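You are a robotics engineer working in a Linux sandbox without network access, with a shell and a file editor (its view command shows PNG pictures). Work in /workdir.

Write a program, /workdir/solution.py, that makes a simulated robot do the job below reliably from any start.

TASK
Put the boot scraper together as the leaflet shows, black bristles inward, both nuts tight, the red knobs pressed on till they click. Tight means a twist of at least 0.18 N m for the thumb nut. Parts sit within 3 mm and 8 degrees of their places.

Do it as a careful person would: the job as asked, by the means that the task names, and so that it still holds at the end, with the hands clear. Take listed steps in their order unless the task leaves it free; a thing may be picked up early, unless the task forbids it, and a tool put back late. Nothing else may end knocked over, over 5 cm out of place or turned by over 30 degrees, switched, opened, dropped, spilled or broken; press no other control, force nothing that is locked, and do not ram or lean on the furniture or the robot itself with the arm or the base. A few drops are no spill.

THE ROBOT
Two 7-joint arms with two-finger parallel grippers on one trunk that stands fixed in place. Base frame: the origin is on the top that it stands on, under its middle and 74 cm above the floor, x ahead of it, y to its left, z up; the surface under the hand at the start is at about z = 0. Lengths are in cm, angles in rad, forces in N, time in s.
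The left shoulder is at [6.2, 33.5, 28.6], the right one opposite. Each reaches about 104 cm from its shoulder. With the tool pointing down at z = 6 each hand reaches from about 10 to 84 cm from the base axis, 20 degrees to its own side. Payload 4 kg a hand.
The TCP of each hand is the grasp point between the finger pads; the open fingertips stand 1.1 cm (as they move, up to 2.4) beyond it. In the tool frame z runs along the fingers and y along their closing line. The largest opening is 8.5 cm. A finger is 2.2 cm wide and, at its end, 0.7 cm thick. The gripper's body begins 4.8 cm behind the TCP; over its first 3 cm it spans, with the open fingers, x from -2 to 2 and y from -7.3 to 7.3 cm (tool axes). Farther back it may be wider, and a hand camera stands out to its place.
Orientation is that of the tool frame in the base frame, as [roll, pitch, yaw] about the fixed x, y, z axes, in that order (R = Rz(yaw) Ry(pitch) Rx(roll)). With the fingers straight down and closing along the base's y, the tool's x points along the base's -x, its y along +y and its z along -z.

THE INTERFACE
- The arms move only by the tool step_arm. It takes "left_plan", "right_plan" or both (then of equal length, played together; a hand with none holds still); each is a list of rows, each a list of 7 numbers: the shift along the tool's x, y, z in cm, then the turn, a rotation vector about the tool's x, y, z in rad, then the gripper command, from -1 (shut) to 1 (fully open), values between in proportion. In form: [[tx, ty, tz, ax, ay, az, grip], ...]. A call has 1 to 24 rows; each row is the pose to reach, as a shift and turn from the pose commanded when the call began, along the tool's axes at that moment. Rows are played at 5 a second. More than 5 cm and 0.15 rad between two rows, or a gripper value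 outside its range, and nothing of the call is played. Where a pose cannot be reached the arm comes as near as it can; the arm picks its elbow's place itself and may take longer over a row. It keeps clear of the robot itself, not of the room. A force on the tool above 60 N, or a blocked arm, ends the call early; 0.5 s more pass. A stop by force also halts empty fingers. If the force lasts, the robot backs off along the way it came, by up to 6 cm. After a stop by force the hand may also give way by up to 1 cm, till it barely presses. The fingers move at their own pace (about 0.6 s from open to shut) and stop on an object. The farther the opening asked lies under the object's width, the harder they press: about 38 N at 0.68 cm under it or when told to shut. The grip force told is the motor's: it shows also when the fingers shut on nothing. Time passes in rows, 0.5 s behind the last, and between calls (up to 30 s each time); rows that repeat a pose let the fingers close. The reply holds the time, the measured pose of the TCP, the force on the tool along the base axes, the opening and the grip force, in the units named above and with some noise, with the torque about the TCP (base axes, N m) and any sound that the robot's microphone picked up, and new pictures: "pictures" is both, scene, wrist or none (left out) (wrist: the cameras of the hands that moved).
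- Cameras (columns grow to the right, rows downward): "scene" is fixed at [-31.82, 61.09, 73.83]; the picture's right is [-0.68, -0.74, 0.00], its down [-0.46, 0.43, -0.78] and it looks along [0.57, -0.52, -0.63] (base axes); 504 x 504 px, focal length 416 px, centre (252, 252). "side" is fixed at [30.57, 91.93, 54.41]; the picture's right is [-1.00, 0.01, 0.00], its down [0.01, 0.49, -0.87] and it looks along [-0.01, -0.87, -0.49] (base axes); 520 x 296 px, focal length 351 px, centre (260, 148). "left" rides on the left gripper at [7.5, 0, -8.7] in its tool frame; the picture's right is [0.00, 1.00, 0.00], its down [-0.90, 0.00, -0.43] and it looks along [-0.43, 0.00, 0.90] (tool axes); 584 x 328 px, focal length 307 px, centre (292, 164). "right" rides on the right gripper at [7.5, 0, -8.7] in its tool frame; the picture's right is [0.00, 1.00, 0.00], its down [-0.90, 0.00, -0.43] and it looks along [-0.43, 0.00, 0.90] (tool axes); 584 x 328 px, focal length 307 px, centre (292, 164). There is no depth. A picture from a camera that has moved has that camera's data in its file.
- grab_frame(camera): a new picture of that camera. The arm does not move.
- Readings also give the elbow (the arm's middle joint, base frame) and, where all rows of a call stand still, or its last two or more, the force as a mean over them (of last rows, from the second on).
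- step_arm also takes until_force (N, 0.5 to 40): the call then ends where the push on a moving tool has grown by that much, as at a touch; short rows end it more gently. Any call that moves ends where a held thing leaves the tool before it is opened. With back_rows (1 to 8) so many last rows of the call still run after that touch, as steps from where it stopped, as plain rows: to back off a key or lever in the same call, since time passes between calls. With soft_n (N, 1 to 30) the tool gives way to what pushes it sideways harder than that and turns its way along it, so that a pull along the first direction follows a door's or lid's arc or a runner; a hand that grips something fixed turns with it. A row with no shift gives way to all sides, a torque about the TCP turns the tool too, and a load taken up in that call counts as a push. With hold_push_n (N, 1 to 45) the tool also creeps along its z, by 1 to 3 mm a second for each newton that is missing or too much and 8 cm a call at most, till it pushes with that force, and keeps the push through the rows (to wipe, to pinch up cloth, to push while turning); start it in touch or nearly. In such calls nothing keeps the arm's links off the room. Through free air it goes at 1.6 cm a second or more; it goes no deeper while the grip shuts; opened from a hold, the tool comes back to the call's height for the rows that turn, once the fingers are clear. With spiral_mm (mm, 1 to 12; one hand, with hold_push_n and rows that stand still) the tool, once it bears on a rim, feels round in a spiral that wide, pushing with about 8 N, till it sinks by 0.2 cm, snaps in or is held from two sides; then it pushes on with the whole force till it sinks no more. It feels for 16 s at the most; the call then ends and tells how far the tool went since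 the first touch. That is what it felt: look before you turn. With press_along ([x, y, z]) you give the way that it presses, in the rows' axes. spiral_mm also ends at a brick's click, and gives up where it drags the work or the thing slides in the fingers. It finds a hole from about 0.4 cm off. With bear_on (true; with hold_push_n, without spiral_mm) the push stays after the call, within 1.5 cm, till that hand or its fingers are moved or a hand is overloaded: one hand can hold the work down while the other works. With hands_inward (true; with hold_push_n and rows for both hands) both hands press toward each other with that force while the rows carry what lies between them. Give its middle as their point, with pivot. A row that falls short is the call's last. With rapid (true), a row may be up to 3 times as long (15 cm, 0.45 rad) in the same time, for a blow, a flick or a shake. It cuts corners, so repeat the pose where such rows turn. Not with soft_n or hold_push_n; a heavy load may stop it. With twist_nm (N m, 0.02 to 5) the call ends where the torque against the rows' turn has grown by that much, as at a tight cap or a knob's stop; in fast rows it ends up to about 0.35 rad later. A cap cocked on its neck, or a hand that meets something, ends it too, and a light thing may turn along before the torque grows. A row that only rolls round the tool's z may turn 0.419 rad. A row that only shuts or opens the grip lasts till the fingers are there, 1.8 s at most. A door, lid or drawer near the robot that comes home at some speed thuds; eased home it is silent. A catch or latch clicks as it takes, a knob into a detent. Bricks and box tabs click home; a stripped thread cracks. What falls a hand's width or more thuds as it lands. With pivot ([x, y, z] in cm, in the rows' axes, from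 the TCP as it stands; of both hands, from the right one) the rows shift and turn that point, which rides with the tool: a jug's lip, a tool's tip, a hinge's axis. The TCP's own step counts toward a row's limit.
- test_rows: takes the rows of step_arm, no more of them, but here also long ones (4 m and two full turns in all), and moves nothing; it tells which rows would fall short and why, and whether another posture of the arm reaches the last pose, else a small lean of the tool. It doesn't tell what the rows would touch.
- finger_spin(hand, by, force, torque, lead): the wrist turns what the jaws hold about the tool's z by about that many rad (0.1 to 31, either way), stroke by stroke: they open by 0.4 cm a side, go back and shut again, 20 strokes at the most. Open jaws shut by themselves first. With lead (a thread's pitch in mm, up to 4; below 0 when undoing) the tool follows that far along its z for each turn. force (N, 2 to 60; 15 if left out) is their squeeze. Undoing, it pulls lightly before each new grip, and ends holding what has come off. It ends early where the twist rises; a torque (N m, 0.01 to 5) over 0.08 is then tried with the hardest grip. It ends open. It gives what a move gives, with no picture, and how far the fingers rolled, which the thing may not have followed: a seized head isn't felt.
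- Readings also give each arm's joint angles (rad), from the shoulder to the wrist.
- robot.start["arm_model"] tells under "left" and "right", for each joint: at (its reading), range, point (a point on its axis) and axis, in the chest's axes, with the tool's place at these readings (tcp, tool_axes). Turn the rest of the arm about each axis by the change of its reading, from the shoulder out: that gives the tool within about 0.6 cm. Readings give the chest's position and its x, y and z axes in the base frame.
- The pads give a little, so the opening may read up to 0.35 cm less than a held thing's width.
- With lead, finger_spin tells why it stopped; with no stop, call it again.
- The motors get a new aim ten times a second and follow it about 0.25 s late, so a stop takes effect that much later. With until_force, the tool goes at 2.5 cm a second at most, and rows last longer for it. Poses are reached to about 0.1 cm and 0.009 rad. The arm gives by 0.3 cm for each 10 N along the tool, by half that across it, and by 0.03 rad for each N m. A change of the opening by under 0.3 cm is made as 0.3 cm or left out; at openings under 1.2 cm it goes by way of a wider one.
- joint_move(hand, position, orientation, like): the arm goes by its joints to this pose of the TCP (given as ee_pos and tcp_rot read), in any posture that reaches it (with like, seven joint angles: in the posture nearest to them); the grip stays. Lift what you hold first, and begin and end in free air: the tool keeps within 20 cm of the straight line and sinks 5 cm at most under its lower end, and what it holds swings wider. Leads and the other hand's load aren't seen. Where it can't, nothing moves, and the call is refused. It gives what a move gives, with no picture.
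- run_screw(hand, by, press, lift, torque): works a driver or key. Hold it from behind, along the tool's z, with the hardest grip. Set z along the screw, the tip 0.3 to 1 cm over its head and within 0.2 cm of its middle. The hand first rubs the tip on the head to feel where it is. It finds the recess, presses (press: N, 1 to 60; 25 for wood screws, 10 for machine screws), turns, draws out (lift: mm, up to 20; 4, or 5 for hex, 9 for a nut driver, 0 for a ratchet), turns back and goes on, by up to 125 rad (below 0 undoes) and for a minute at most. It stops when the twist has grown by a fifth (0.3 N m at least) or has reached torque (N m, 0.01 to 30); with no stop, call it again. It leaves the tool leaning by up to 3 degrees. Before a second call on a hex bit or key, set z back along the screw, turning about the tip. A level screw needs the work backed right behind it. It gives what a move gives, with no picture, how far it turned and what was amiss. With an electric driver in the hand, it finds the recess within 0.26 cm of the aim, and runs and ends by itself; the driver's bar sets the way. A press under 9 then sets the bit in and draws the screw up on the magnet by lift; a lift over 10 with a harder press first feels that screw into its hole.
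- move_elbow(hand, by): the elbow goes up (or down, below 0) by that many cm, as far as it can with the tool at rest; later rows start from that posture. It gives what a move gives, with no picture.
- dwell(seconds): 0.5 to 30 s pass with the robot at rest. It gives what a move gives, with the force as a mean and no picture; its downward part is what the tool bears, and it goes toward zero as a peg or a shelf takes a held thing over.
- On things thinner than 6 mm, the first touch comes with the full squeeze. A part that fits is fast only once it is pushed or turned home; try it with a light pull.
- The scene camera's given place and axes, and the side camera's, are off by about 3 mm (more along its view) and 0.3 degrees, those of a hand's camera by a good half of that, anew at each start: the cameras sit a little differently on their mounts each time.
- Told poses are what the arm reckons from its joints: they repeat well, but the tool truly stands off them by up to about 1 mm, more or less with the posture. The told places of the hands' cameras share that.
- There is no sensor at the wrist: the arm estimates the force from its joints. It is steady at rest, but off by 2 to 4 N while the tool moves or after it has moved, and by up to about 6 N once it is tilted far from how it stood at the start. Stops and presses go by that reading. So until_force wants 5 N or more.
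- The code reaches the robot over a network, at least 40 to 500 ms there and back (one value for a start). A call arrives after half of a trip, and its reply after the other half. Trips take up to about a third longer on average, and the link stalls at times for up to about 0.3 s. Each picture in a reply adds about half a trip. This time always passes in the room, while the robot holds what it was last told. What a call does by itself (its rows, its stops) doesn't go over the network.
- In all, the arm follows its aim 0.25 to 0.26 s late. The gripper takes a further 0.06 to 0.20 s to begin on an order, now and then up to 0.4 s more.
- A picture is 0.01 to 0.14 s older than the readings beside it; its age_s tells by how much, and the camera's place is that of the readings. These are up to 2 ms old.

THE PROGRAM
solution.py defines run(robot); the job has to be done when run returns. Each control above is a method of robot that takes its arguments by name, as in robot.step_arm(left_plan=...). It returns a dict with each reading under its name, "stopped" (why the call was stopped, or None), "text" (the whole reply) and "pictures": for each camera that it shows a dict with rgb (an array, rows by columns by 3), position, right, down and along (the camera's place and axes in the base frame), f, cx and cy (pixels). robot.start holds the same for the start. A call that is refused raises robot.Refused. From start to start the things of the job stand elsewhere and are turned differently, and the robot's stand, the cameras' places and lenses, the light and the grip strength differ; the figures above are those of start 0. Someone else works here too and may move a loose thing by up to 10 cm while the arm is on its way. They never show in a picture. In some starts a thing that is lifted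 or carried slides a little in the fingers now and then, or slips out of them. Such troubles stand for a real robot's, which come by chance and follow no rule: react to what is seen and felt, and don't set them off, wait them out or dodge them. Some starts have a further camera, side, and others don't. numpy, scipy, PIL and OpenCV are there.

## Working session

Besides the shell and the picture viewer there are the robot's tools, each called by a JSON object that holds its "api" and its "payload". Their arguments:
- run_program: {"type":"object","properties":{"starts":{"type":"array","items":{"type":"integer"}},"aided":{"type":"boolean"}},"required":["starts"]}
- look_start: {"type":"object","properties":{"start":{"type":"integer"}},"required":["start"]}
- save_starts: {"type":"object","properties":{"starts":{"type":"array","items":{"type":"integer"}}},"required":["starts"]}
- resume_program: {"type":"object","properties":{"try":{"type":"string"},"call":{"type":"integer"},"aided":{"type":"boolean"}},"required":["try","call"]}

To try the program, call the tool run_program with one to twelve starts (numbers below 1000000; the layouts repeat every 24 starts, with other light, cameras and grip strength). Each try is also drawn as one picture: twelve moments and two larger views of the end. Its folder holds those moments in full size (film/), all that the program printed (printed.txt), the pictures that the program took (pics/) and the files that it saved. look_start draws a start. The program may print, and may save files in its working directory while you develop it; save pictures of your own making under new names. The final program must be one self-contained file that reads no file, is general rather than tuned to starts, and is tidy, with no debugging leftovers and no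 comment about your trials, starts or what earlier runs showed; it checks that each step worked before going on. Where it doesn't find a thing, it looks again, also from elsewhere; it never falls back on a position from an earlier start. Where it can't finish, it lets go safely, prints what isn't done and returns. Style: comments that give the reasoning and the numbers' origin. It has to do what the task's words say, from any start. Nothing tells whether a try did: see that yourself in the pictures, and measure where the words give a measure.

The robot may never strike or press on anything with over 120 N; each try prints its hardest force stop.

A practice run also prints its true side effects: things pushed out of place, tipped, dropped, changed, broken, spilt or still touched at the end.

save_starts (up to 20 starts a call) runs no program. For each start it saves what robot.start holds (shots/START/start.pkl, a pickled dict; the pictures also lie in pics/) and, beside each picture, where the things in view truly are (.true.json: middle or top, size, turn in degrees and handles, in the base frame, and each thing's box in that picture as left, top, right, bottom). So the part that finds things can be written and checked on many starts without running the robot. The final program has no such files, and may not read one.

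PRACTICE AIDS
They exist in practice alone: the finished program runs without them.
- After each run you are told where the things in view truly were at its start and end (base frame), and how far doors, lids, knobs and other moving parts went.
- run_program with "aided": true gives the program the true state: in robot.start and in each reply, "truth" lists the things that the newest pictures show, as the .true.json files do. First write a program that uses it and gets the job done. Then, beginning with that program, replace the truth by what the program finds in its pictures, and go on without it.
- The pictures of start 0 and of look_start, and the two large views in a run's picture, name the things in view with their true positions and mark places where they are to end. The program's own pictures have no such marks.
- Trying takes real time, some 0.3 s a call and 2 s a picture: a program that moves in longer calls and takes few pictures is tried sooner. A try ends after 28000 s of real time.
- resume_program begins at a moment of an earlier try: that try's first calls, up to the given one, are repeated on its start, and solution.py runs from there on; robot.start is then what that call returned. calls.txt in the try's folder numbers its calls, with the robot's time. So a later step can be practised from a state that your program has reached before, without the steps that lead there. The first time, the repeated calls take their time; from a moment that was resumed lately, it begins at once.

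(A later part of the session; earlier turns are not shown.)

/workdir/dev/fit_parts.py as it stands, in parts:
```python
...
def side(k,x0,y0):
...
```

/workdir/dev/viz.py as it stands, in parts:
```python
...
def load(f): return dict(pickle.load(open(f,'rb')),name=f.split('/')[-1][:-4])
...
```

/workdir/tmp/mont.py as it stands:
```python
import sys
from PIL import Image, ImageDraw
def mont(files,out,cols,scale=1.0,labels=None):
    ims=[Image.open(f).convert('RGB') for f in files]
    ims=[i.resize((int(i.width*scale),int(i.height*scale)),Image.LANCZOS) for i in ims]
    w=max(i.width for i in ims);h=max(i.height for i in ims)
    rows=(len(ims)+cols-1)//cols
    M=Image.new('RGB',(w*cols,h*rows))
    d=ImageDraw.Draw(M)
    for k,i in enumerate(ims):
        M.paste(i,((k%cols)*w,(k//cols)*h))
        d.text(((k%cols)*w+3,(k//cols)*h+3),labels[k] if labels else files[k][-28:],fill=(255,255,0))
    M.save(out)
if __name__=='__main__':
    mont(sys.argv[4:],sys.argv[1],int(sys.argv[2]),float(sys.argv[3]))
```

```bash
cd /workdir; python3 tmp/mont.py tmp/a.png 2 1.4 shots/0/pics/000_scene.png shots/0/pics/000_side.png shots/0/pics/000_left.png shots/0/pics/000_right.png; cat > tmp/lay.py <<'E'
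import json,glob,numpy as np
for s in range(24):
    T={}
    for f in sorted(glob.glob(f'shots/{s}/pics/*.true.json')):
        for t in json.load(open(f))['things']: T[(t['name'],tuple(t['centre']))]=t
    print('==',s,'side' if glob.glob(f'shots/{s}/pics/*side.png') else '')
    for n,a in(('sole brush','so'),('side brush','si'),('thumb nut','nu'),('red knob','kn'),('clamp bar','ba'),('boot scraper leaflet','lf')):
        print('  ',a,' '.join('(%.0f,%.0f,%.1f y%d t%d)'%(*t['centre'],t['yaw'],t['tilt']) for t in T.values() if t['name']==n),end=';')
    print()
E
python3 tmp/lay.py
```

```text
== 0 side
   so (30,38,3.4 y104 t0) (14,34,1.6 y-174 t92) (27,46,3.4 y-90 t0);   si (31,-15,2.9 y-39 t0) (32,-32,2.9 y157 t0) (42,-12,2.9 y180 t0) (44,-26,2.9 y-142 t0);   nu (12,-8,0.8 y113 t0) (12,-27,0.8 y-121 t0);   kn (16,-22,1.1 y-69 t0) (14,-13,1.1 y131 t0);   ba (40,38,3.5 y-90 t0) (46,38,3.5 y90 t0);   lf (61,11,13.3 y-90 t0);
== 1 side
   so (57,13,3.4 y-108 t0) (82,12,3.4 y51 t0) (71,4,3.4 y3 t0);   si (23,-1,2.9 y-178 t0) (14,-0,2.9 y90 t0) (13,-22,2.4 y88 t15) (11,-11,2.9 y-79 t0);   nu (31,8,2.1 y166 t12) (13,12,2.0 y-171 t0);   kn (20,9,2.3 y-7 t0) (9,17,1.1 y-131 t0);   ba (78,-10,3.5 y180 t0) (78,-16,3.5 y0 t0);   lf (51,-31,13.3 y180 t0);
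== 2 side
   so (23,32,3.4 y-113 t0) (27,39,3.4 y-90 t0) (27,46,3.4 y-90 t0);   si (30,-12,2.9 y-180 t0) (38,-26,2.9 y-53 t0) (42,-12,2.9 y-180 t0) (49,-17,2.9 y4 t0);   nu (19,-34,1.1 y137 t25) (16,-13,1.3 y-35 t59);   kn (12,-18,1.1 y-154 t0) (24,-15,2.3 y-170 t0);   ba (40,38,3.5 y-90 t0) (46,38,3.5 y90 t0);   lf (61,11,13.3 y-90 t0);
== 3 side
   so (24,35,3.4 y-88 t0) (20,44,3.4 y89 t0) (27,51,3.4 y-90 t0);   si (30,-8,2.9 y-180 t0) (32,-21,2.9 y123 t0) (41,-8,2.9 y73 t0) (45,-25,2.9 y152 t0);   nu (19,-1,2.0 y143 t0) (14,-23,0.8 y-10 t0);   kn (21,-22,2.3 y-166 t0) (20,-11,2.3 y48 t0);   ba (40,43,3.5 y-90 t0) (46,43,3.5 y90 t0);   lf (61,16,13.3 y-90 t0);
== 4 side
   so (27,22,3.4 y-90 t0) (27,29,3.4 y-90 t0) (27,36,3.4 y-90 t0);   si (30,-22,2.9 y-180 t0) (32,-40,2.9 y-15 t0) (40,-26,2.9 y-77 t0) (48,-36,2.9 y-87 t0);   nu (18,-20,2.0 y-113 t0) (16,-31,1.3 y-3 t57);   kn (24,-33,2.3 y17 t0) (18,-26,2.3 y91 t0);   ba (40,28,3.5 y-90 t0) (46,28,3.5 y90 t0);   lf (61,1,13.3 y-90 t0);
== 5 side
   so (18,3,3.4 y168 t0) (27,29,3.4 y-90 t0) (27,36,3.4 y-90 t0);   si (33,-22,2.9 y176 t0) (36,-38,2.9 y-178 t0) (46,-30,2.9 y-147 t0) (48,-41,2.9 y79 t0);   nu (15,-18,0.8 y-46 t0) (21,-22,2.0 y84 t0);   kn (12,-38,1.1 y-101 t0) (15,-28,1.3 y-80 t90);   ba (40,28,3.5 y-90 t0) (46,28,3.5 y90 t0);   lf (61,1,13.3 y-90 t0);
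== 6 side
   so (14,15,3.0 y-84 t6) (27,39,3.4 y-90 t0) (27,46,3.4 y-90 t0);   si (30,-12,2.9 y-180 t0) (35,-32,2.9 y153 t0) (52,-21,2.7 y-43 t13) (48,-34,2.7 y-58 t15);   nu (22,-10,2.3 y-90 t0) (15,-31,0.8 y-56 t0);   kn (16,-23,1.6 y-42 t35) (23,-23,2.3 y26 t0);   ba (40,38,3.5 y-90 t0) (46,38,3.5 y90 t0);   lf (61,11,13.3 y-90 t0);
== 7 side
   so (16,-20,3.1 y167 t17) (29,6,3.4 y88 t0) (27,0,3.4 y86 t0);   si (39,-41,2.9 y72 t0) (34,-58,2.9 y-13 t0) (48,-52,2.9 y-177 t0) (42,-56,2.9 y180 t0);   nu (15,-36,0.8 y-124 t0) (18,-62,2.0 y-141 t0);   kn (24,-58,2.3 y159 t0) (13,-60,1.1 y130 t0);   ba (40,8,3.5 y-90 t0) (46,8,3.5 y90 t0);   lf (61,-19,13.3 y-90 t0);
== 8 side
   so (22,37,3.4 y-90 t0) (22,44,3.4 y-90 t0) (22,50,3.4 y-90 t0);   si (25,-8,2.9 y180 t0) (25,-22,2.9 y180 t0) (46,-9,2.8 y93 t13) (33,-19,2.9 y20 t0);   nu (12,-2,2.0 y-72 t0) (16,-6,2.0 y-113 t0);   kn (14,-26,2.3 y141 t0) (8,-22,1.1 y-102 t0);   ba (35,43,3.5 y-90 t0) (40,43,3.5 y90 t0);   lf (56,16,13.3 y-90 t0);
== 9 side
   so (27,32,3.4 y-90 t0) (27,39,3.4 y-90 t0) (22,45,3.4 y-94 t0);   si (30,-12,2.9 y180 t0) (30,-26,2.9 y180 t0) (41,-15,2.9 y-170 t0) (40,-28,2.9 y36 t0);   nu (18,-7,2.0 y30 t0) (13,-26,0.8 y27 t0);   kn (24,-15,2.3 y145 t0) (14,-12,1.1 y173 t0);   ba (40,38,3.5 y-90 t0) (46,38,3.5 y90 t0);   lf (61,11,13.3 y-90 t0);
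== 10 side
   so (29,25,3.4 y93 t0) (13,15,2.2 y-167 t0) (20,36,3.4 y-113 t0);   si (50,-29,2.9 y-20 t0) (34,-32,2.9 y29 t0) (32,-21,2.9 y-88 t0) (46,-40,2.9 y-82 t0);   nu (12,-17,0.8 y159 t0) (22,-38,2.0 y-121 t0);   kn (24,-30,2.3 y50 t0) (15,-25,1.1 y42 t0);   ba (40,28,3.5 y-90 t0) (46,28,3.5 y90 t0);   lf (61,1,13.3 y-90 t0);
== 11 side
   so (12,0,3.4 y-178 t0) (19,21,3.4 y102 t0) (22,36,3.4 y-90 t0);   si (25,-22,2.9 y-180 t0) (25,-36,2.9 y-180 t0) (37,-29,2.9 y-164 t0) (36,-44,2.7 y41 t10);   nu (8,-19,0.8 y-145 t0) (10,-25,0.8 y-160 t0);   kn (13,-40,2.3 y-122 t0) (20,-39,2.3 y-177 t0);   ba (35,28,3.5 y-90 t0) (40,28,3.5 y90 t0);   lf (56,1,13.3 y-90 t0);
== 12 side
   so (14,-2,3.1 y59 t7) (18,23,3.4 y81 t0) (25,37,3.4 y115 t0);   si (33,-26,2.9 y89 t0) (30,-36,2.9 y-180 t0) (50,-39,2.9 y-161 t0) (38,-36,2.9 y170 t0);   nu (18,-18,2.0 y103 t0) (19,-43,2.0 y32 t0);   kn (15,-24,1.1 y63 t0) (20,-34,2.3 y6 t0);   ba (40,28,3.5 y-90 t0) (46,28,3.5 y90 t0);   lf (61,1,13.3 y-90 t0);
== 13 side
   so (13,18,2.2 y20 t0) (25,33,3.4 y-106 t0) (27,46,3.4 y-90 t0);   si (38,-12,2.9 y-135 t0) (34,-30,2.9 y67 t0) (49,-18,2.9 y-8 t0) (48,-34,2.5 y98 t15);   nu (22,-7,2.0 y-130 t0) (16,-22,1.1 y63 t24);   kn (18,-32,2.3 y177 t0) (26,-20,2.3 y176 t0);   ba (40,38,3.5 y-90 t0) (46,38,3.5 y90 t0);   lf (61,11,13.3 y-90 t0);
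== 14 side
   so (14,13,2.9 y33 t8) (26,31,3.4 y88 t0) (27,36,3.4 y-90 t0);   si (32,-26,2.9 y-104 t0) (34,-40,2.9 y-99 t0) (52,-30,2.8 y-86 t12) (46,-44,2.7 y-38 t12);   nu (30,-18,2.0 y-176 t0) (15,-34,0.8 y-100 t0);   kn (18,-40,2.3 y-34 t0) (12,-22,1.1 y-150 t180);   ba (40,28,3.5 y-90 t0) (46,28,3.5 y90 t0);   lf (61,1,13.3 y-90 t0);
== 15 side
   so (24,32,3.4 y-107 t0) (27,39,3.4 y-90 t0) (20,46,3.4 y74 t0);   si (30,-12,2.9 y-180 t0) (31,-32,2.9 y107 t0) (43,-13,2.9 y-174 t0) (50,-31,2.9 y-31 t0);   nu (12,-7,0.8 y169 t0) (12,-14,0.8 y-71 t0);   kn (20,-19,2.3 y-46 t0) (13,-27,1.1 y110 t0);   ba (40,38,3.5 y-90 t0) (46,38,3.5 y90 t0);   lf (61,11,13.3 y-90 t0);
== 16 side
   so (14,5,2.9 y152 t9) (18,19,3.4 y83 t0) (22,35,3.4 y-64 t0);   si (31,-21,2.9 y11 t0) (30,-36,2.9 y-180 t0) (42,-22,2.9 y-180 t0) (49,-36,2.9 y124 t0);   nu (18,-16,2.0 y-37 t0) (15,-43,0.8 y85 t0);   kn (21,-36,2.3 y-17 t0) (18,-27,2.3 y165 t0);   ba (40,28,3.5 y-90 t0) (46,28,3.5 y90 t0);   lf (61,1,13.3 y-90 t0);
== 17 side
   so (12,20,3.0 y-103 t6) (26,34,3.4 y85 t0) (23,47,3.4 y66 t0);   si (30,-12,2.9 y-180 t0) (40,-31,2.9 y149 t0) (40,-15,2.9 y-103 t0) (50,-31,2.9 y-173 t0);   nu (14,-7,0.8 y89 t0) (24,-17,2.0 y86 t0);   kn (19,-28,2.3 y-85 t0) (13,-28,1.1 y-3 t0);   ba (40,38,3.5 y-90 t0) (46,38,3.5 y90 t0);   lf (61,11,13.3 y-90 t0);
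== 18 side
   so (22,37,3.4 y-90 t0) (15,43,3.4 y81 t0) (17,52,3.4 y-108 t0);   si (28,-15,2.9 y-18 t0) (26,-29,2.6 y-122 t13) (37,-8,2.9 y-180 t0) (46,-22,2.9 y-152 t0);   nu (21,-15,2.0 y74 t0) (11,-7,1.2 y90 t55);   kn (13,-18,2.3 y-150 t0) (14,-12,2.3 y-112 t0);   ba (35,43,3.5 y-90 t0) (40,43,3.5 y90 t0);   lf (56,16,13.3 y-90 t0);
== 19 side
   so (27,32,3.4 y-90 t0) (27,39,3.4 y-90 t0) (22,45,3.4 y-95 t0);   si (31,-21,2.9 y3 t0) (52,-21,2.5 y-5 t21) (42,-12,2.9 y-180 t0) (42,-26,2.9 y-180 t0);   nu (13,-6,0.8 y176 t0) (18,-22,2.0 y-22 t0);   kn (14,-31,1.1 y64 t0) (25,-27,2.3 y83 t0);   ba (40,38,3.5 y-90 t0) (46,38,3.5 y90 t0);   lf (61,11,13.3 y-90 t0);
== 20 side
   so (20,16,3.4 y2 t0) (27,39,3.4 y-90 t0) (27,46,3.4 y-90 t0);   si (30,-12,2.9 y-180 t0) (30,-26,2.9 y-180 t0) (50,-23,2.9 y-46 t0) (39,-31,2.9 y166 t0);   nu (23,-9,2.0 y-52 t0) (24,-14,2.0 y-81 t0);   kn (17,-13,2.3 y-113 t0) (19,-30,2.3 y158 t0);   ba (40,38,3.5 y-90 t0) (46,38,3.5 y90 t0);   lf (61,11,13.3 y-90 t0);
== 21 side
   so (16,2,3.3 y85 t9) (34,14,3.4 y8 t0) (19,15,3.4 y-85 t0);   si (30,-42,2.9 y-180 t0) (50,-60,2.9 y-158 t0) (42,-48,2.9 y-91 t0) (38,-60,2.9 y161 t0);   nu (29,-54,2.0 y-77 t0) (13,-49,0.8 y35 t0);   kn (24,-61,2.3 y21 t0) (15,-60,1.1 y96 t0);   ba (40,8,3.5 y-90 t0) (46,8,3.5 y90 t0);   lf (61,-19,13.3 y-90 t0);
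== 22 side
   so (14,6,3.0 y111 t6) (19,23,3.4 y102 t0) (23,35,3.4 y5 t0);   si (30,-22,2.9 y-180 t0) (30,-36,2.9 y-180 t0) (43,-32,2.9 y-74 t0) (47,-44,2.6 y-136 t12);   nu (12,-20,0.8 y166 t0) (15,-38,1.3 y-96 t90);   kn (22,-32,2.3 y-90 t0) (15,-30,1.3 y91 t87);   ba (40,28,3.5 y-90 t0) (46,28,3.5 y90 t0);   lf (61,1,13.3 y-90 t0);
== 23 side
   so (29,36,3.4 y103 t0) (14,34,1.6 y8 t90) (27,46,3.4 y-90 t0);   si (30,-11,2.9 y-38 t0) (31,-27,2.9 y45 t0) (49,-16,2.9 y91 t0) (44,-32,2.9 y38 t0);   nu (22,-10,2.3 y-90 t0) (17,-14,2.0 y169 t0);   kn (16,-30,1.6 y-132 t41) (13,-20,1.1 y-168 t0);   ba (40,38,3.5 y-90 t0) (46,38,3.5 y90 t0);   lf (61,11,13.3 y-90 t0);
```

View /workdir/tmp/a.png

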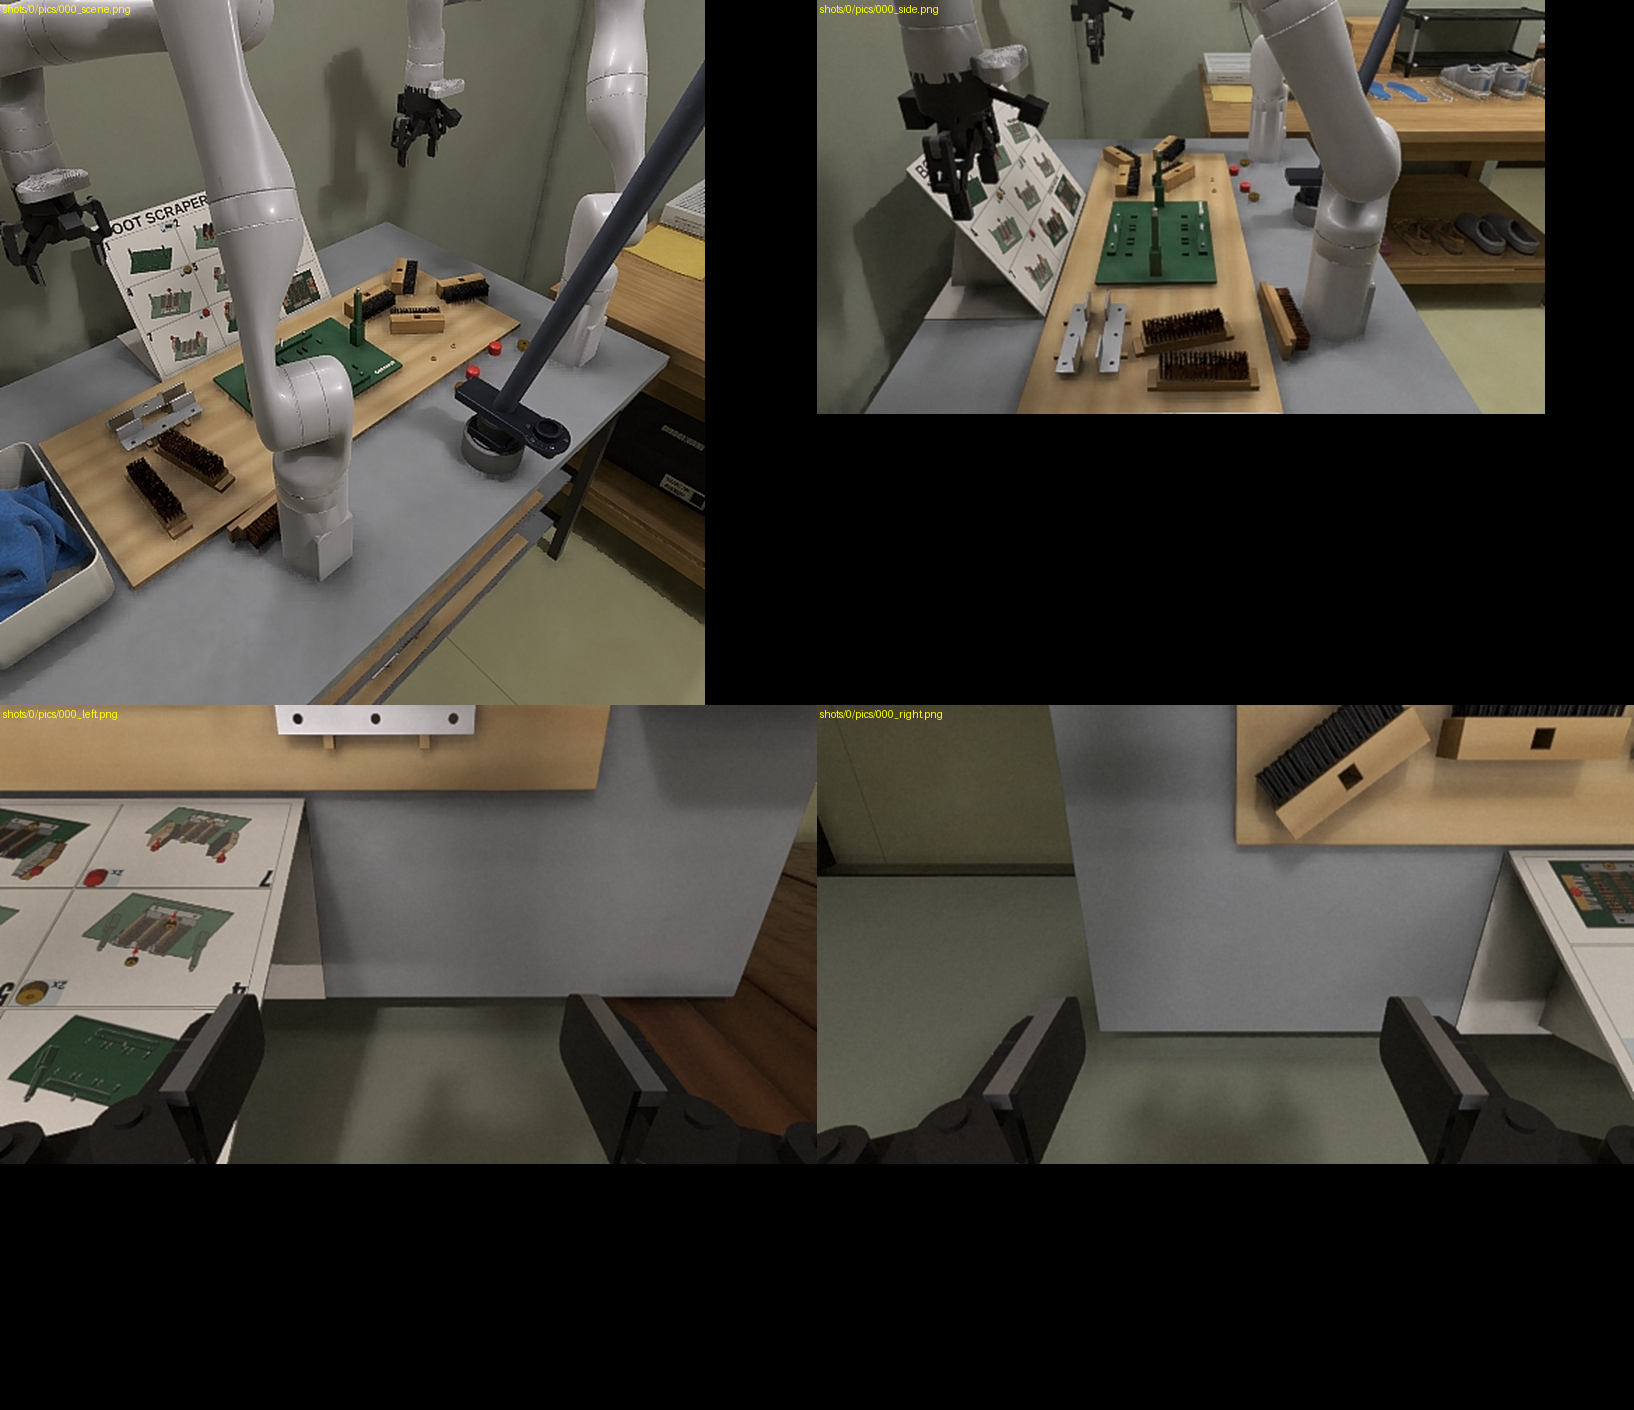

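```bash
cd /workdir; ls runs; head -c 2500 runs/006_start4/calls.txt; echo; grep -h -A1 "^ik" runs/00[6-9]*/printed.txt runs/010*/printed.txt | head -40; python3 - <<'E'
import pickle,numpy as np
for s in (0,1,7,8):
    d=pickle.load(open(f'/workdir/shots/{s}/start.pkl','rb'))
    print(s,{k:v for k,v in d.items() if 'elbow' in k or 'ee_pos' in k or 'angles' in k})
print(d.keys()); print(d['arm_model']['left'])
E
grep -ho '"name": "[a-z ]*"' shots/*/pics/*scene.true.json | sort | uniq -c
```

```text
003_start2
004_start22
005_start4
006_start4
007_start4
008_start4
009_start4
010_start4
1 1.2 s step_arm
2 2.2 s step_arm
3 5.8 s joint_move
4 6.6 s step_arm
5 8.5 s step_arm
6 9.3 s step_arm
7 14.3 s joint_move
8 16.0 s step_arm
9 16.1 s grab_frame
10 17.5 s step_arm
11 19.6 s step_arm
12 21.2 s step_arm
13 23.0 s step_arm
14 24.6 s step_arm
15 25.6 s step_arm
16 26.6 s step_arm
17 26.8 s grab_frame
18 28.9 s step_arm
19 30.5 s step_arm
20 32.1 s step_arm
21 32.2 s grab_frame
22 33.2 s step_arm
23 34.9 s step_arm
24 36.1 s step_arm
25 40.1 s joint_move
26 42.0 s step_arm
27 42.1 s grab_frame
28 43.5 s step_arm
29 45.5 s step_arm
30 47.2 s step_arm
31 50.4 s step_arm
32 52.5 s step_arm
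33 53.5 s step_arm
34 54.6 s step_arm
35 54.7 s grab_frame
36 57.0 s step_arm
37 58.4 s step_arm
38 60.7 s step_arm
39 60.8 s grab_frame
40 61.8 s step_arm
41 63.5 s step_arm
42 64.8 s step_arm

ik [-0.958  0.049 -0.     1.352  0.     1.742  2.005]
 got [-0.899, 0.044, 0.07, 1.356, -0.005, 1.738, 2.014] None 5.8
ik [ 1.156  0.749  0.     0.835 -0.     1.557 -1.156]
 got [1.159, 0.749, 0.007, 0.836, -0.002, 1.555, -1.157] None 14.3
--
ik [ 1.199  1.058 -0.     0.198  0.     1.885 -1.199]
 got [1.197, 1.051, 0.017, 0.213, -0.017, 1.876, -1.196] None 40.1
--
ik None
Traceback (most recent call last):
--
ik [-0.742  0.027  0.     1.534 -0.     1.581  0.218]
 got [-0.56, 0.023, 0.195, 1.541, -0.009, 1.578, 0.234] None 69.9
ik [-0.23  -0.405  0.     2.305 -0.099  0.903  0.278]
 got [-0.248, -0.407, -0.01, 2.306, -0.103, 0.904, 0.286] None 78.5
--
ik [ 0.249  0.289 -0.     1.743  0.     1.11  -0.249]
 got [0.234, 0.291, -0.016, 1.74, 0.003, 1.112, -0.25] None 122.0
--
ik [ 0.25   0.207 -0.     1.854  0.     1.08   1.321]
 got [0.208, 0.209, -0.042, 1.85, 0.005, 1.084, 1.318] None 157.8
--
ik [ 1.354  0.605 -0.     1.231  0.     1.306 -1.354]
 got [1.367, 0.606, 0.024, 1.229, -0.01, 1.309, -1.342] None 202.4
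--
ik [ 1.142  0.699 -0.     0.995  0.     1.448  0.428]
 got [1.129, 0.7, -0.031, 0.991, 0.024, 1.45, 0.417] None 534.6
--
ik [ 1.307  1.133 -0.     0.164  0.     1.845 -0.784]
 got [1.306, 1.129, 0.0, 0.173, 0.002, 1.84, -0.782] None 567.7
0 {'left_ee_pos': [54.14, 40.46, 27.43], 'left_joint angles': [0.358, 0.536, 0.857, 1.403, -0.403, 1.381, -2.635], 'left_elbow': [26.8, 26.09, 64.5], 'right_ee_pos': [49.88, -33.49, 27.43], 'right_joint angles': [-0.658, 0.534, -1.031, 1.525, 0.464, 1.346, 2.726], 'right_elbow': [22.01, -46.5, 65.1]}
1 {'left_ee_pos': [41.78, 19.26, 34.81], 'left_joint angles': [0.03, 0.197, -0.415, 1.524, 0.08, 1.438, 2.693], 'left_elbow': [14.01, 33.41, 69.9], 'right_ee_pos': [36.66, -8.56, 34.43], 'right_joint angles': [0.459, 0.208, -0.267, 1.513, 0.056, 1.429, 2.412], 'right_elbow': [13.9, -29.82, 69.79]}
7 {'left_ee_pos': [45.67, -5.82, 36.69], 'left_joint angles': [0.796, 0.614, 0.059, 0.806, -0.035, 1.717, 2.391], 'left_elbow': [23.41, 16.01, 62.89], 'right_ee_pos': [16.95, -66.21, 31.91], 'right_joint angles': [-0.724, 0.108, 0.599, 1.723, -0.063, 1.332, -1.806], 'right_elbow': [9.22, -36.7, 70.38]}
8 {'left_ee_pos': [51.46, 51.14, 28.06], 'left_joint angles': [0.12, 0.539, 0.852, 1.375, -0.401, 1.407, -2.416], 'left_elbow': [27.88, 31.11, 64.5], 'right_ee_pos': [37.58, -1.1, 36.08], 'right_joint angles': [0.794, 0.326, 0.012, 1.29, -0.003, 1.525, 2.358], 'right_elbow': [15.78, -23.8, 68.39]}
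dict_keys(['stopped', 'text', 'time', 'left_ee_pos', 'left_tcp_rot', 'left_ft_force', 'left_moment', 'left_finger_gap', 'left_finger_force', 'left_joint angles', 'left_elbow', 'right_ee_pos', 'right_tcp_rot', 'right_ft_force', 'right_moment', 'right_finger_gap', 'right_finger_force', 'right_joint angles', 'right_elbow', 'chest position', 'chest axes', 'pictures', 'arm_model'])
{'at': [0.12078, 0.53878, 0.8519, 1.37602, -0.4016, 1.40586, -2.41484], 'range': [[-3.05433, 3.05433], [-2.19911, 2.19911], [-3.05433, 3.05433], [0.03491, 2.53073], [-3.05433, 3.05433], [-2.04204, 2.04204], [-3.05433, 3.05433]], 'point': [[6.0, 33.0, -12.83], [6.06, 33.53, 0.0], [16.86, 32.87, 18.06], [27.93, 31.1, 35.87], [43.67, 44.27, 32.18], [51.5, 51.18, 30.43], [51.49, 51.16, 13.68]], 'axis': [[0.0, 0.0, -1.0], [0.1205, 0.9927, 0.0], [0.5094, -0.0618, 0.8583], [-0.5618, 0.7316, 0.3861], [0.7381, 0.6541, -0.1654], [-0.6632, 0.7485, 0.0006], [-0.0014, -0.0004, -1.0]], 'slides': [False, False, False, False, False, False, False], 'tcp': [51.47, 51.16, -0.52], 'tool_axes': [[-1.0, 0.0018, 0.0014], [0.0018, 1.0, -0.0004], [-0.0014, -0.0004, -1.0]]}
      2 "name": "blue football shirt"
     23 "name": "boot scraper base"
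     22 "name": "boot scraper board"
     24 "name": "boot scraper leaflet"
     48 "name": "clamp bar"
     48 "name": "red knob"
     96 "name": "side brush"
      1 "name": "small laundry basket"
     72 "name": "sole brush"
     48 "name": "thumb nut"
```

```bash
cd /workdir; python3 tmp/mont.py tmp/a.png 2 1.3 shots/1/pics/000_scene.png shots/1/pics/000_side.png shots/1/pics/000_left.png shots/1/pics/000_right.png; ls runs/003_start2 runs/004_start22 | head -100 | tr '\n' ' '
```

```text
runs/003_start2: bars.pkl bars.png bars2.pkl bars2.png base_obl.pkl base_obl.png base_top.pkl base_top.png calls.txt film film.png leaf_00.pkl leaf_00.png leaf_01.pkl leaf_01.png leaf_02.pkl leaf_02.png leaf_10.pkl leaf_10.png leaf_11.pkl leaf_11.png leaf_12.pkl leaf_12.png leaf_20.pkl leaf_20.png leaf_21.pkl leaf_21.png leaf_22.pkl leaf_22.png leaf_all.pkl leaf_all.png pics printed.txt solution.py  runs/004_start22: bar_end.pkl bar_end.png bar_top.pkl bar_top.png calls.txt film film.png ledge_far_obl.pkl ledge_far_obl.png ledge_far_top.pkl ledge_far_top.png ledge_near_obl.pkl ledge_near_obl.png ledge_near_top.pkl ledge_near_top.png nut.pkl nut.png pics post_l.pkl post_l.png post_l_tip.pkl post_l_tip.png post_l_top.pkl post_l_top.png printed.txt scene.pkl scene.png side_obl.pkl side_obl.png side_top.pkl side_top.png small.pkl small.png small2.pkl small2.png sole_a.pkl sole_a.png sole_b.pkl sole_b.png sole_top.pkl sole_top.png solution.py 
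```

View /workdir/tmp/a.png

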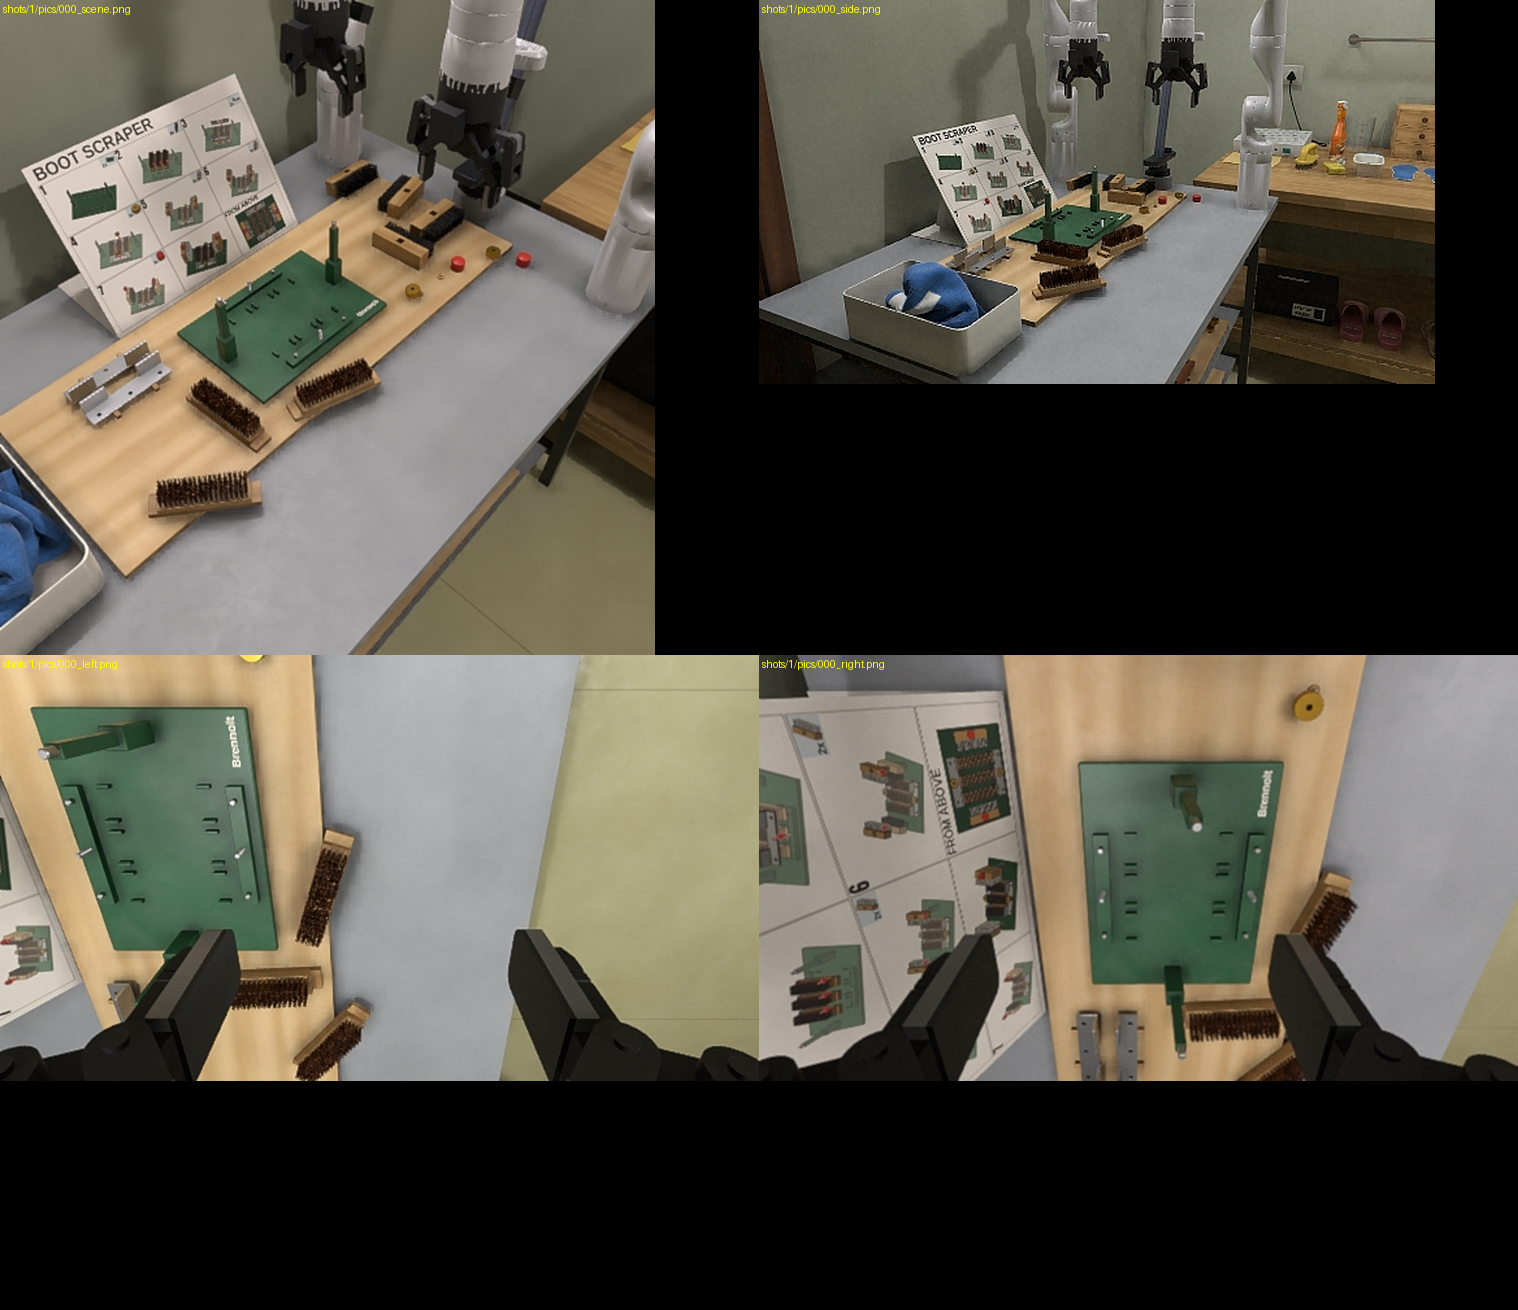

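```bash
cd /workdir
python3 - <<'E'
from PIL import Image
a=Image.open('shots/0/pics/000_scene.png').crop((300,200,504,380)).resize((816,720),Image.LANCZOS)
b=Image.open('shots/0/pics/000_side.png').crop((300,60,440,200)).resize((720,720),Image.LANCZOS)
c=Image.open('shots/1/pics/000_scene.png').crop((300,50,440,190)).resize((720,720),Image.LANCZOS)
d=Image.open('runs/005_start4/own_32.png') if __import__('os').path.exists('runs/005_start4/own_32.png') else a
M=Image.new('RGB',(1536,1440)); M.paste(a,(0,0)); M.paste(b,(816,0)); M.paste(c,(816,720)); M.paste(d.resize((816,458)),(0,720)); M.save('tmp/a.png')
E
ls runs/005_start4; cat dev/fit_parts.py
```

```text
calls.txt
film
film.png
front_00.pkl
front_00.png
front_03.pkl
front_03.png
front_14.pkl
front_14.png
front_26.pkl
front_26.png
front_32.pkl
front_32.png
front_42.pkl
front_42.png
front_52.pkl
front_52.png
front_65.pkl
front_65.png
front_85.pkl
front_85.png
front_far.pkl
front_far.png
own_00.pkl
own_00.png
own_03.pkl
own_03.png
own_14.pkl
own_14.png
own_26.pkl
own_26.png
own_32.pkl
own_32.png
own_42.pkl
own_42.png
own_52.pkl
own_52.png
own_65.pkl
own_65.png
own_85.pkl
own_85.png
pics
printed.txt
side_far.pkl
side_far.png
side_near.pkl
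side_near.png
solution.py
from dimfit import *
import json
d='/workdir/runs/004_start22/'
bp=json.load(open('/workdir/tmp/basepar.json')); E={k:v for k,v in bp.items() if k[0]=='e' and len(k)==2}
def L(s): return [load(d+n+'.pkl') for n in s.split()]
def bar(k,x0,yaw0):
    def b(q):
        m=M()
        m.box(np.array([-q['L'],-q['W'],0]),np.array([q['L'],q['W'],q['t']]),(10,3,0),skip=[(2,0)])
        for s in(1,-1):
            m.box(np.array([s*q['ti'],q['W']-q['tt'],q['t']]),np.array([s*q['L'],q['W'],q['H']]),(4,0,3),skip=[(2,0)])
            m.ring([s*q['hx'],q['hy'],q['t']],q['hr'],hole=True)
        m.ring([0,q['hy'],q['t']],q['cr'],hole=True)
        return m,rv([0,0,np.radians(yaw0)+q['a'+k]]),np.array([x0+q['x'+k],28+q['y'+k],2.0])
    return b
par=dict(L=7,W=1.45,t=.3,ti=2.4,tt=.3,H=3.0,hx=5.5,hy=-.45,hr=.35,cr=.35,a1=0,x1=0,y1=0,a2=0,x2=0,y2=0,**E)
pics=L('bar_top post_l_tip post_l_top sole_top sole_a')
par,ims=fit([(bar('1',39.95,-90),pics),(bar('2',45.5,90),pics[:2])],par,[k for k in par if k not in E],{},ranges=(5,4,3,2,2))
out=[ims[0],ims[1]]
def side(k,x0,y0):
    def b(q):
        m=M()
        m.box(np.array([q['x0'],-q['L'],0]),np.array([q['x1'],q['L'],q['H']]),(3,10,3))
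        m.box(np.array([q['x1'],-q['bl'],q['b0']]),np.array([q['bx'],q['bl'],q['b1']]),(3,10,3),skip=[(0,0)])
        h=q['h'];c=[(-h,-h),(h,-h),(h,h),(-h,h)]
        for i in range(4): m.line([*c[i],q['H']],[*c[i-1],q['H']],[0,0,1],[0,0,1],4)
        return m,rv([0,0,np.pi+q['a'+k]]),np.array([x0+q['X'+k],y0+q['Y'+k],1.2])
    return b
par=dict(x0=-1.3,x1=1.3,L=5.5,H=3.4,bl=5.1,b0=.3,b1=3.1,bx=3.9,h=.66,a1=0,X1=0,Y1=0,**E)
par,ims=fit([(side('1',31.5,-22.5),L('side_top side_obl small small2'))],par,[k for k in par if k not in E],{},ranges=(5,4,3,2,2))
out+=ims[:2]
stack(out,'/workdir/tmp/a.png',2)
ims=[Image.open(d+n+'.png').crop(b).resize(((b[2]-b[0])*s,(b[3]-b[1])*s),Image.BICUBIC) for n,b,s in [('small2',(215,150,375,275),5),('small',(240,150,380,275),5),('nut',(250,120,340,200),6),('ledge_near_top',(370,0,540,110),5),('sole_top',(240,50,350,300),3)]]
stack(ims,'/workdir/tmp/b.png',3)
```

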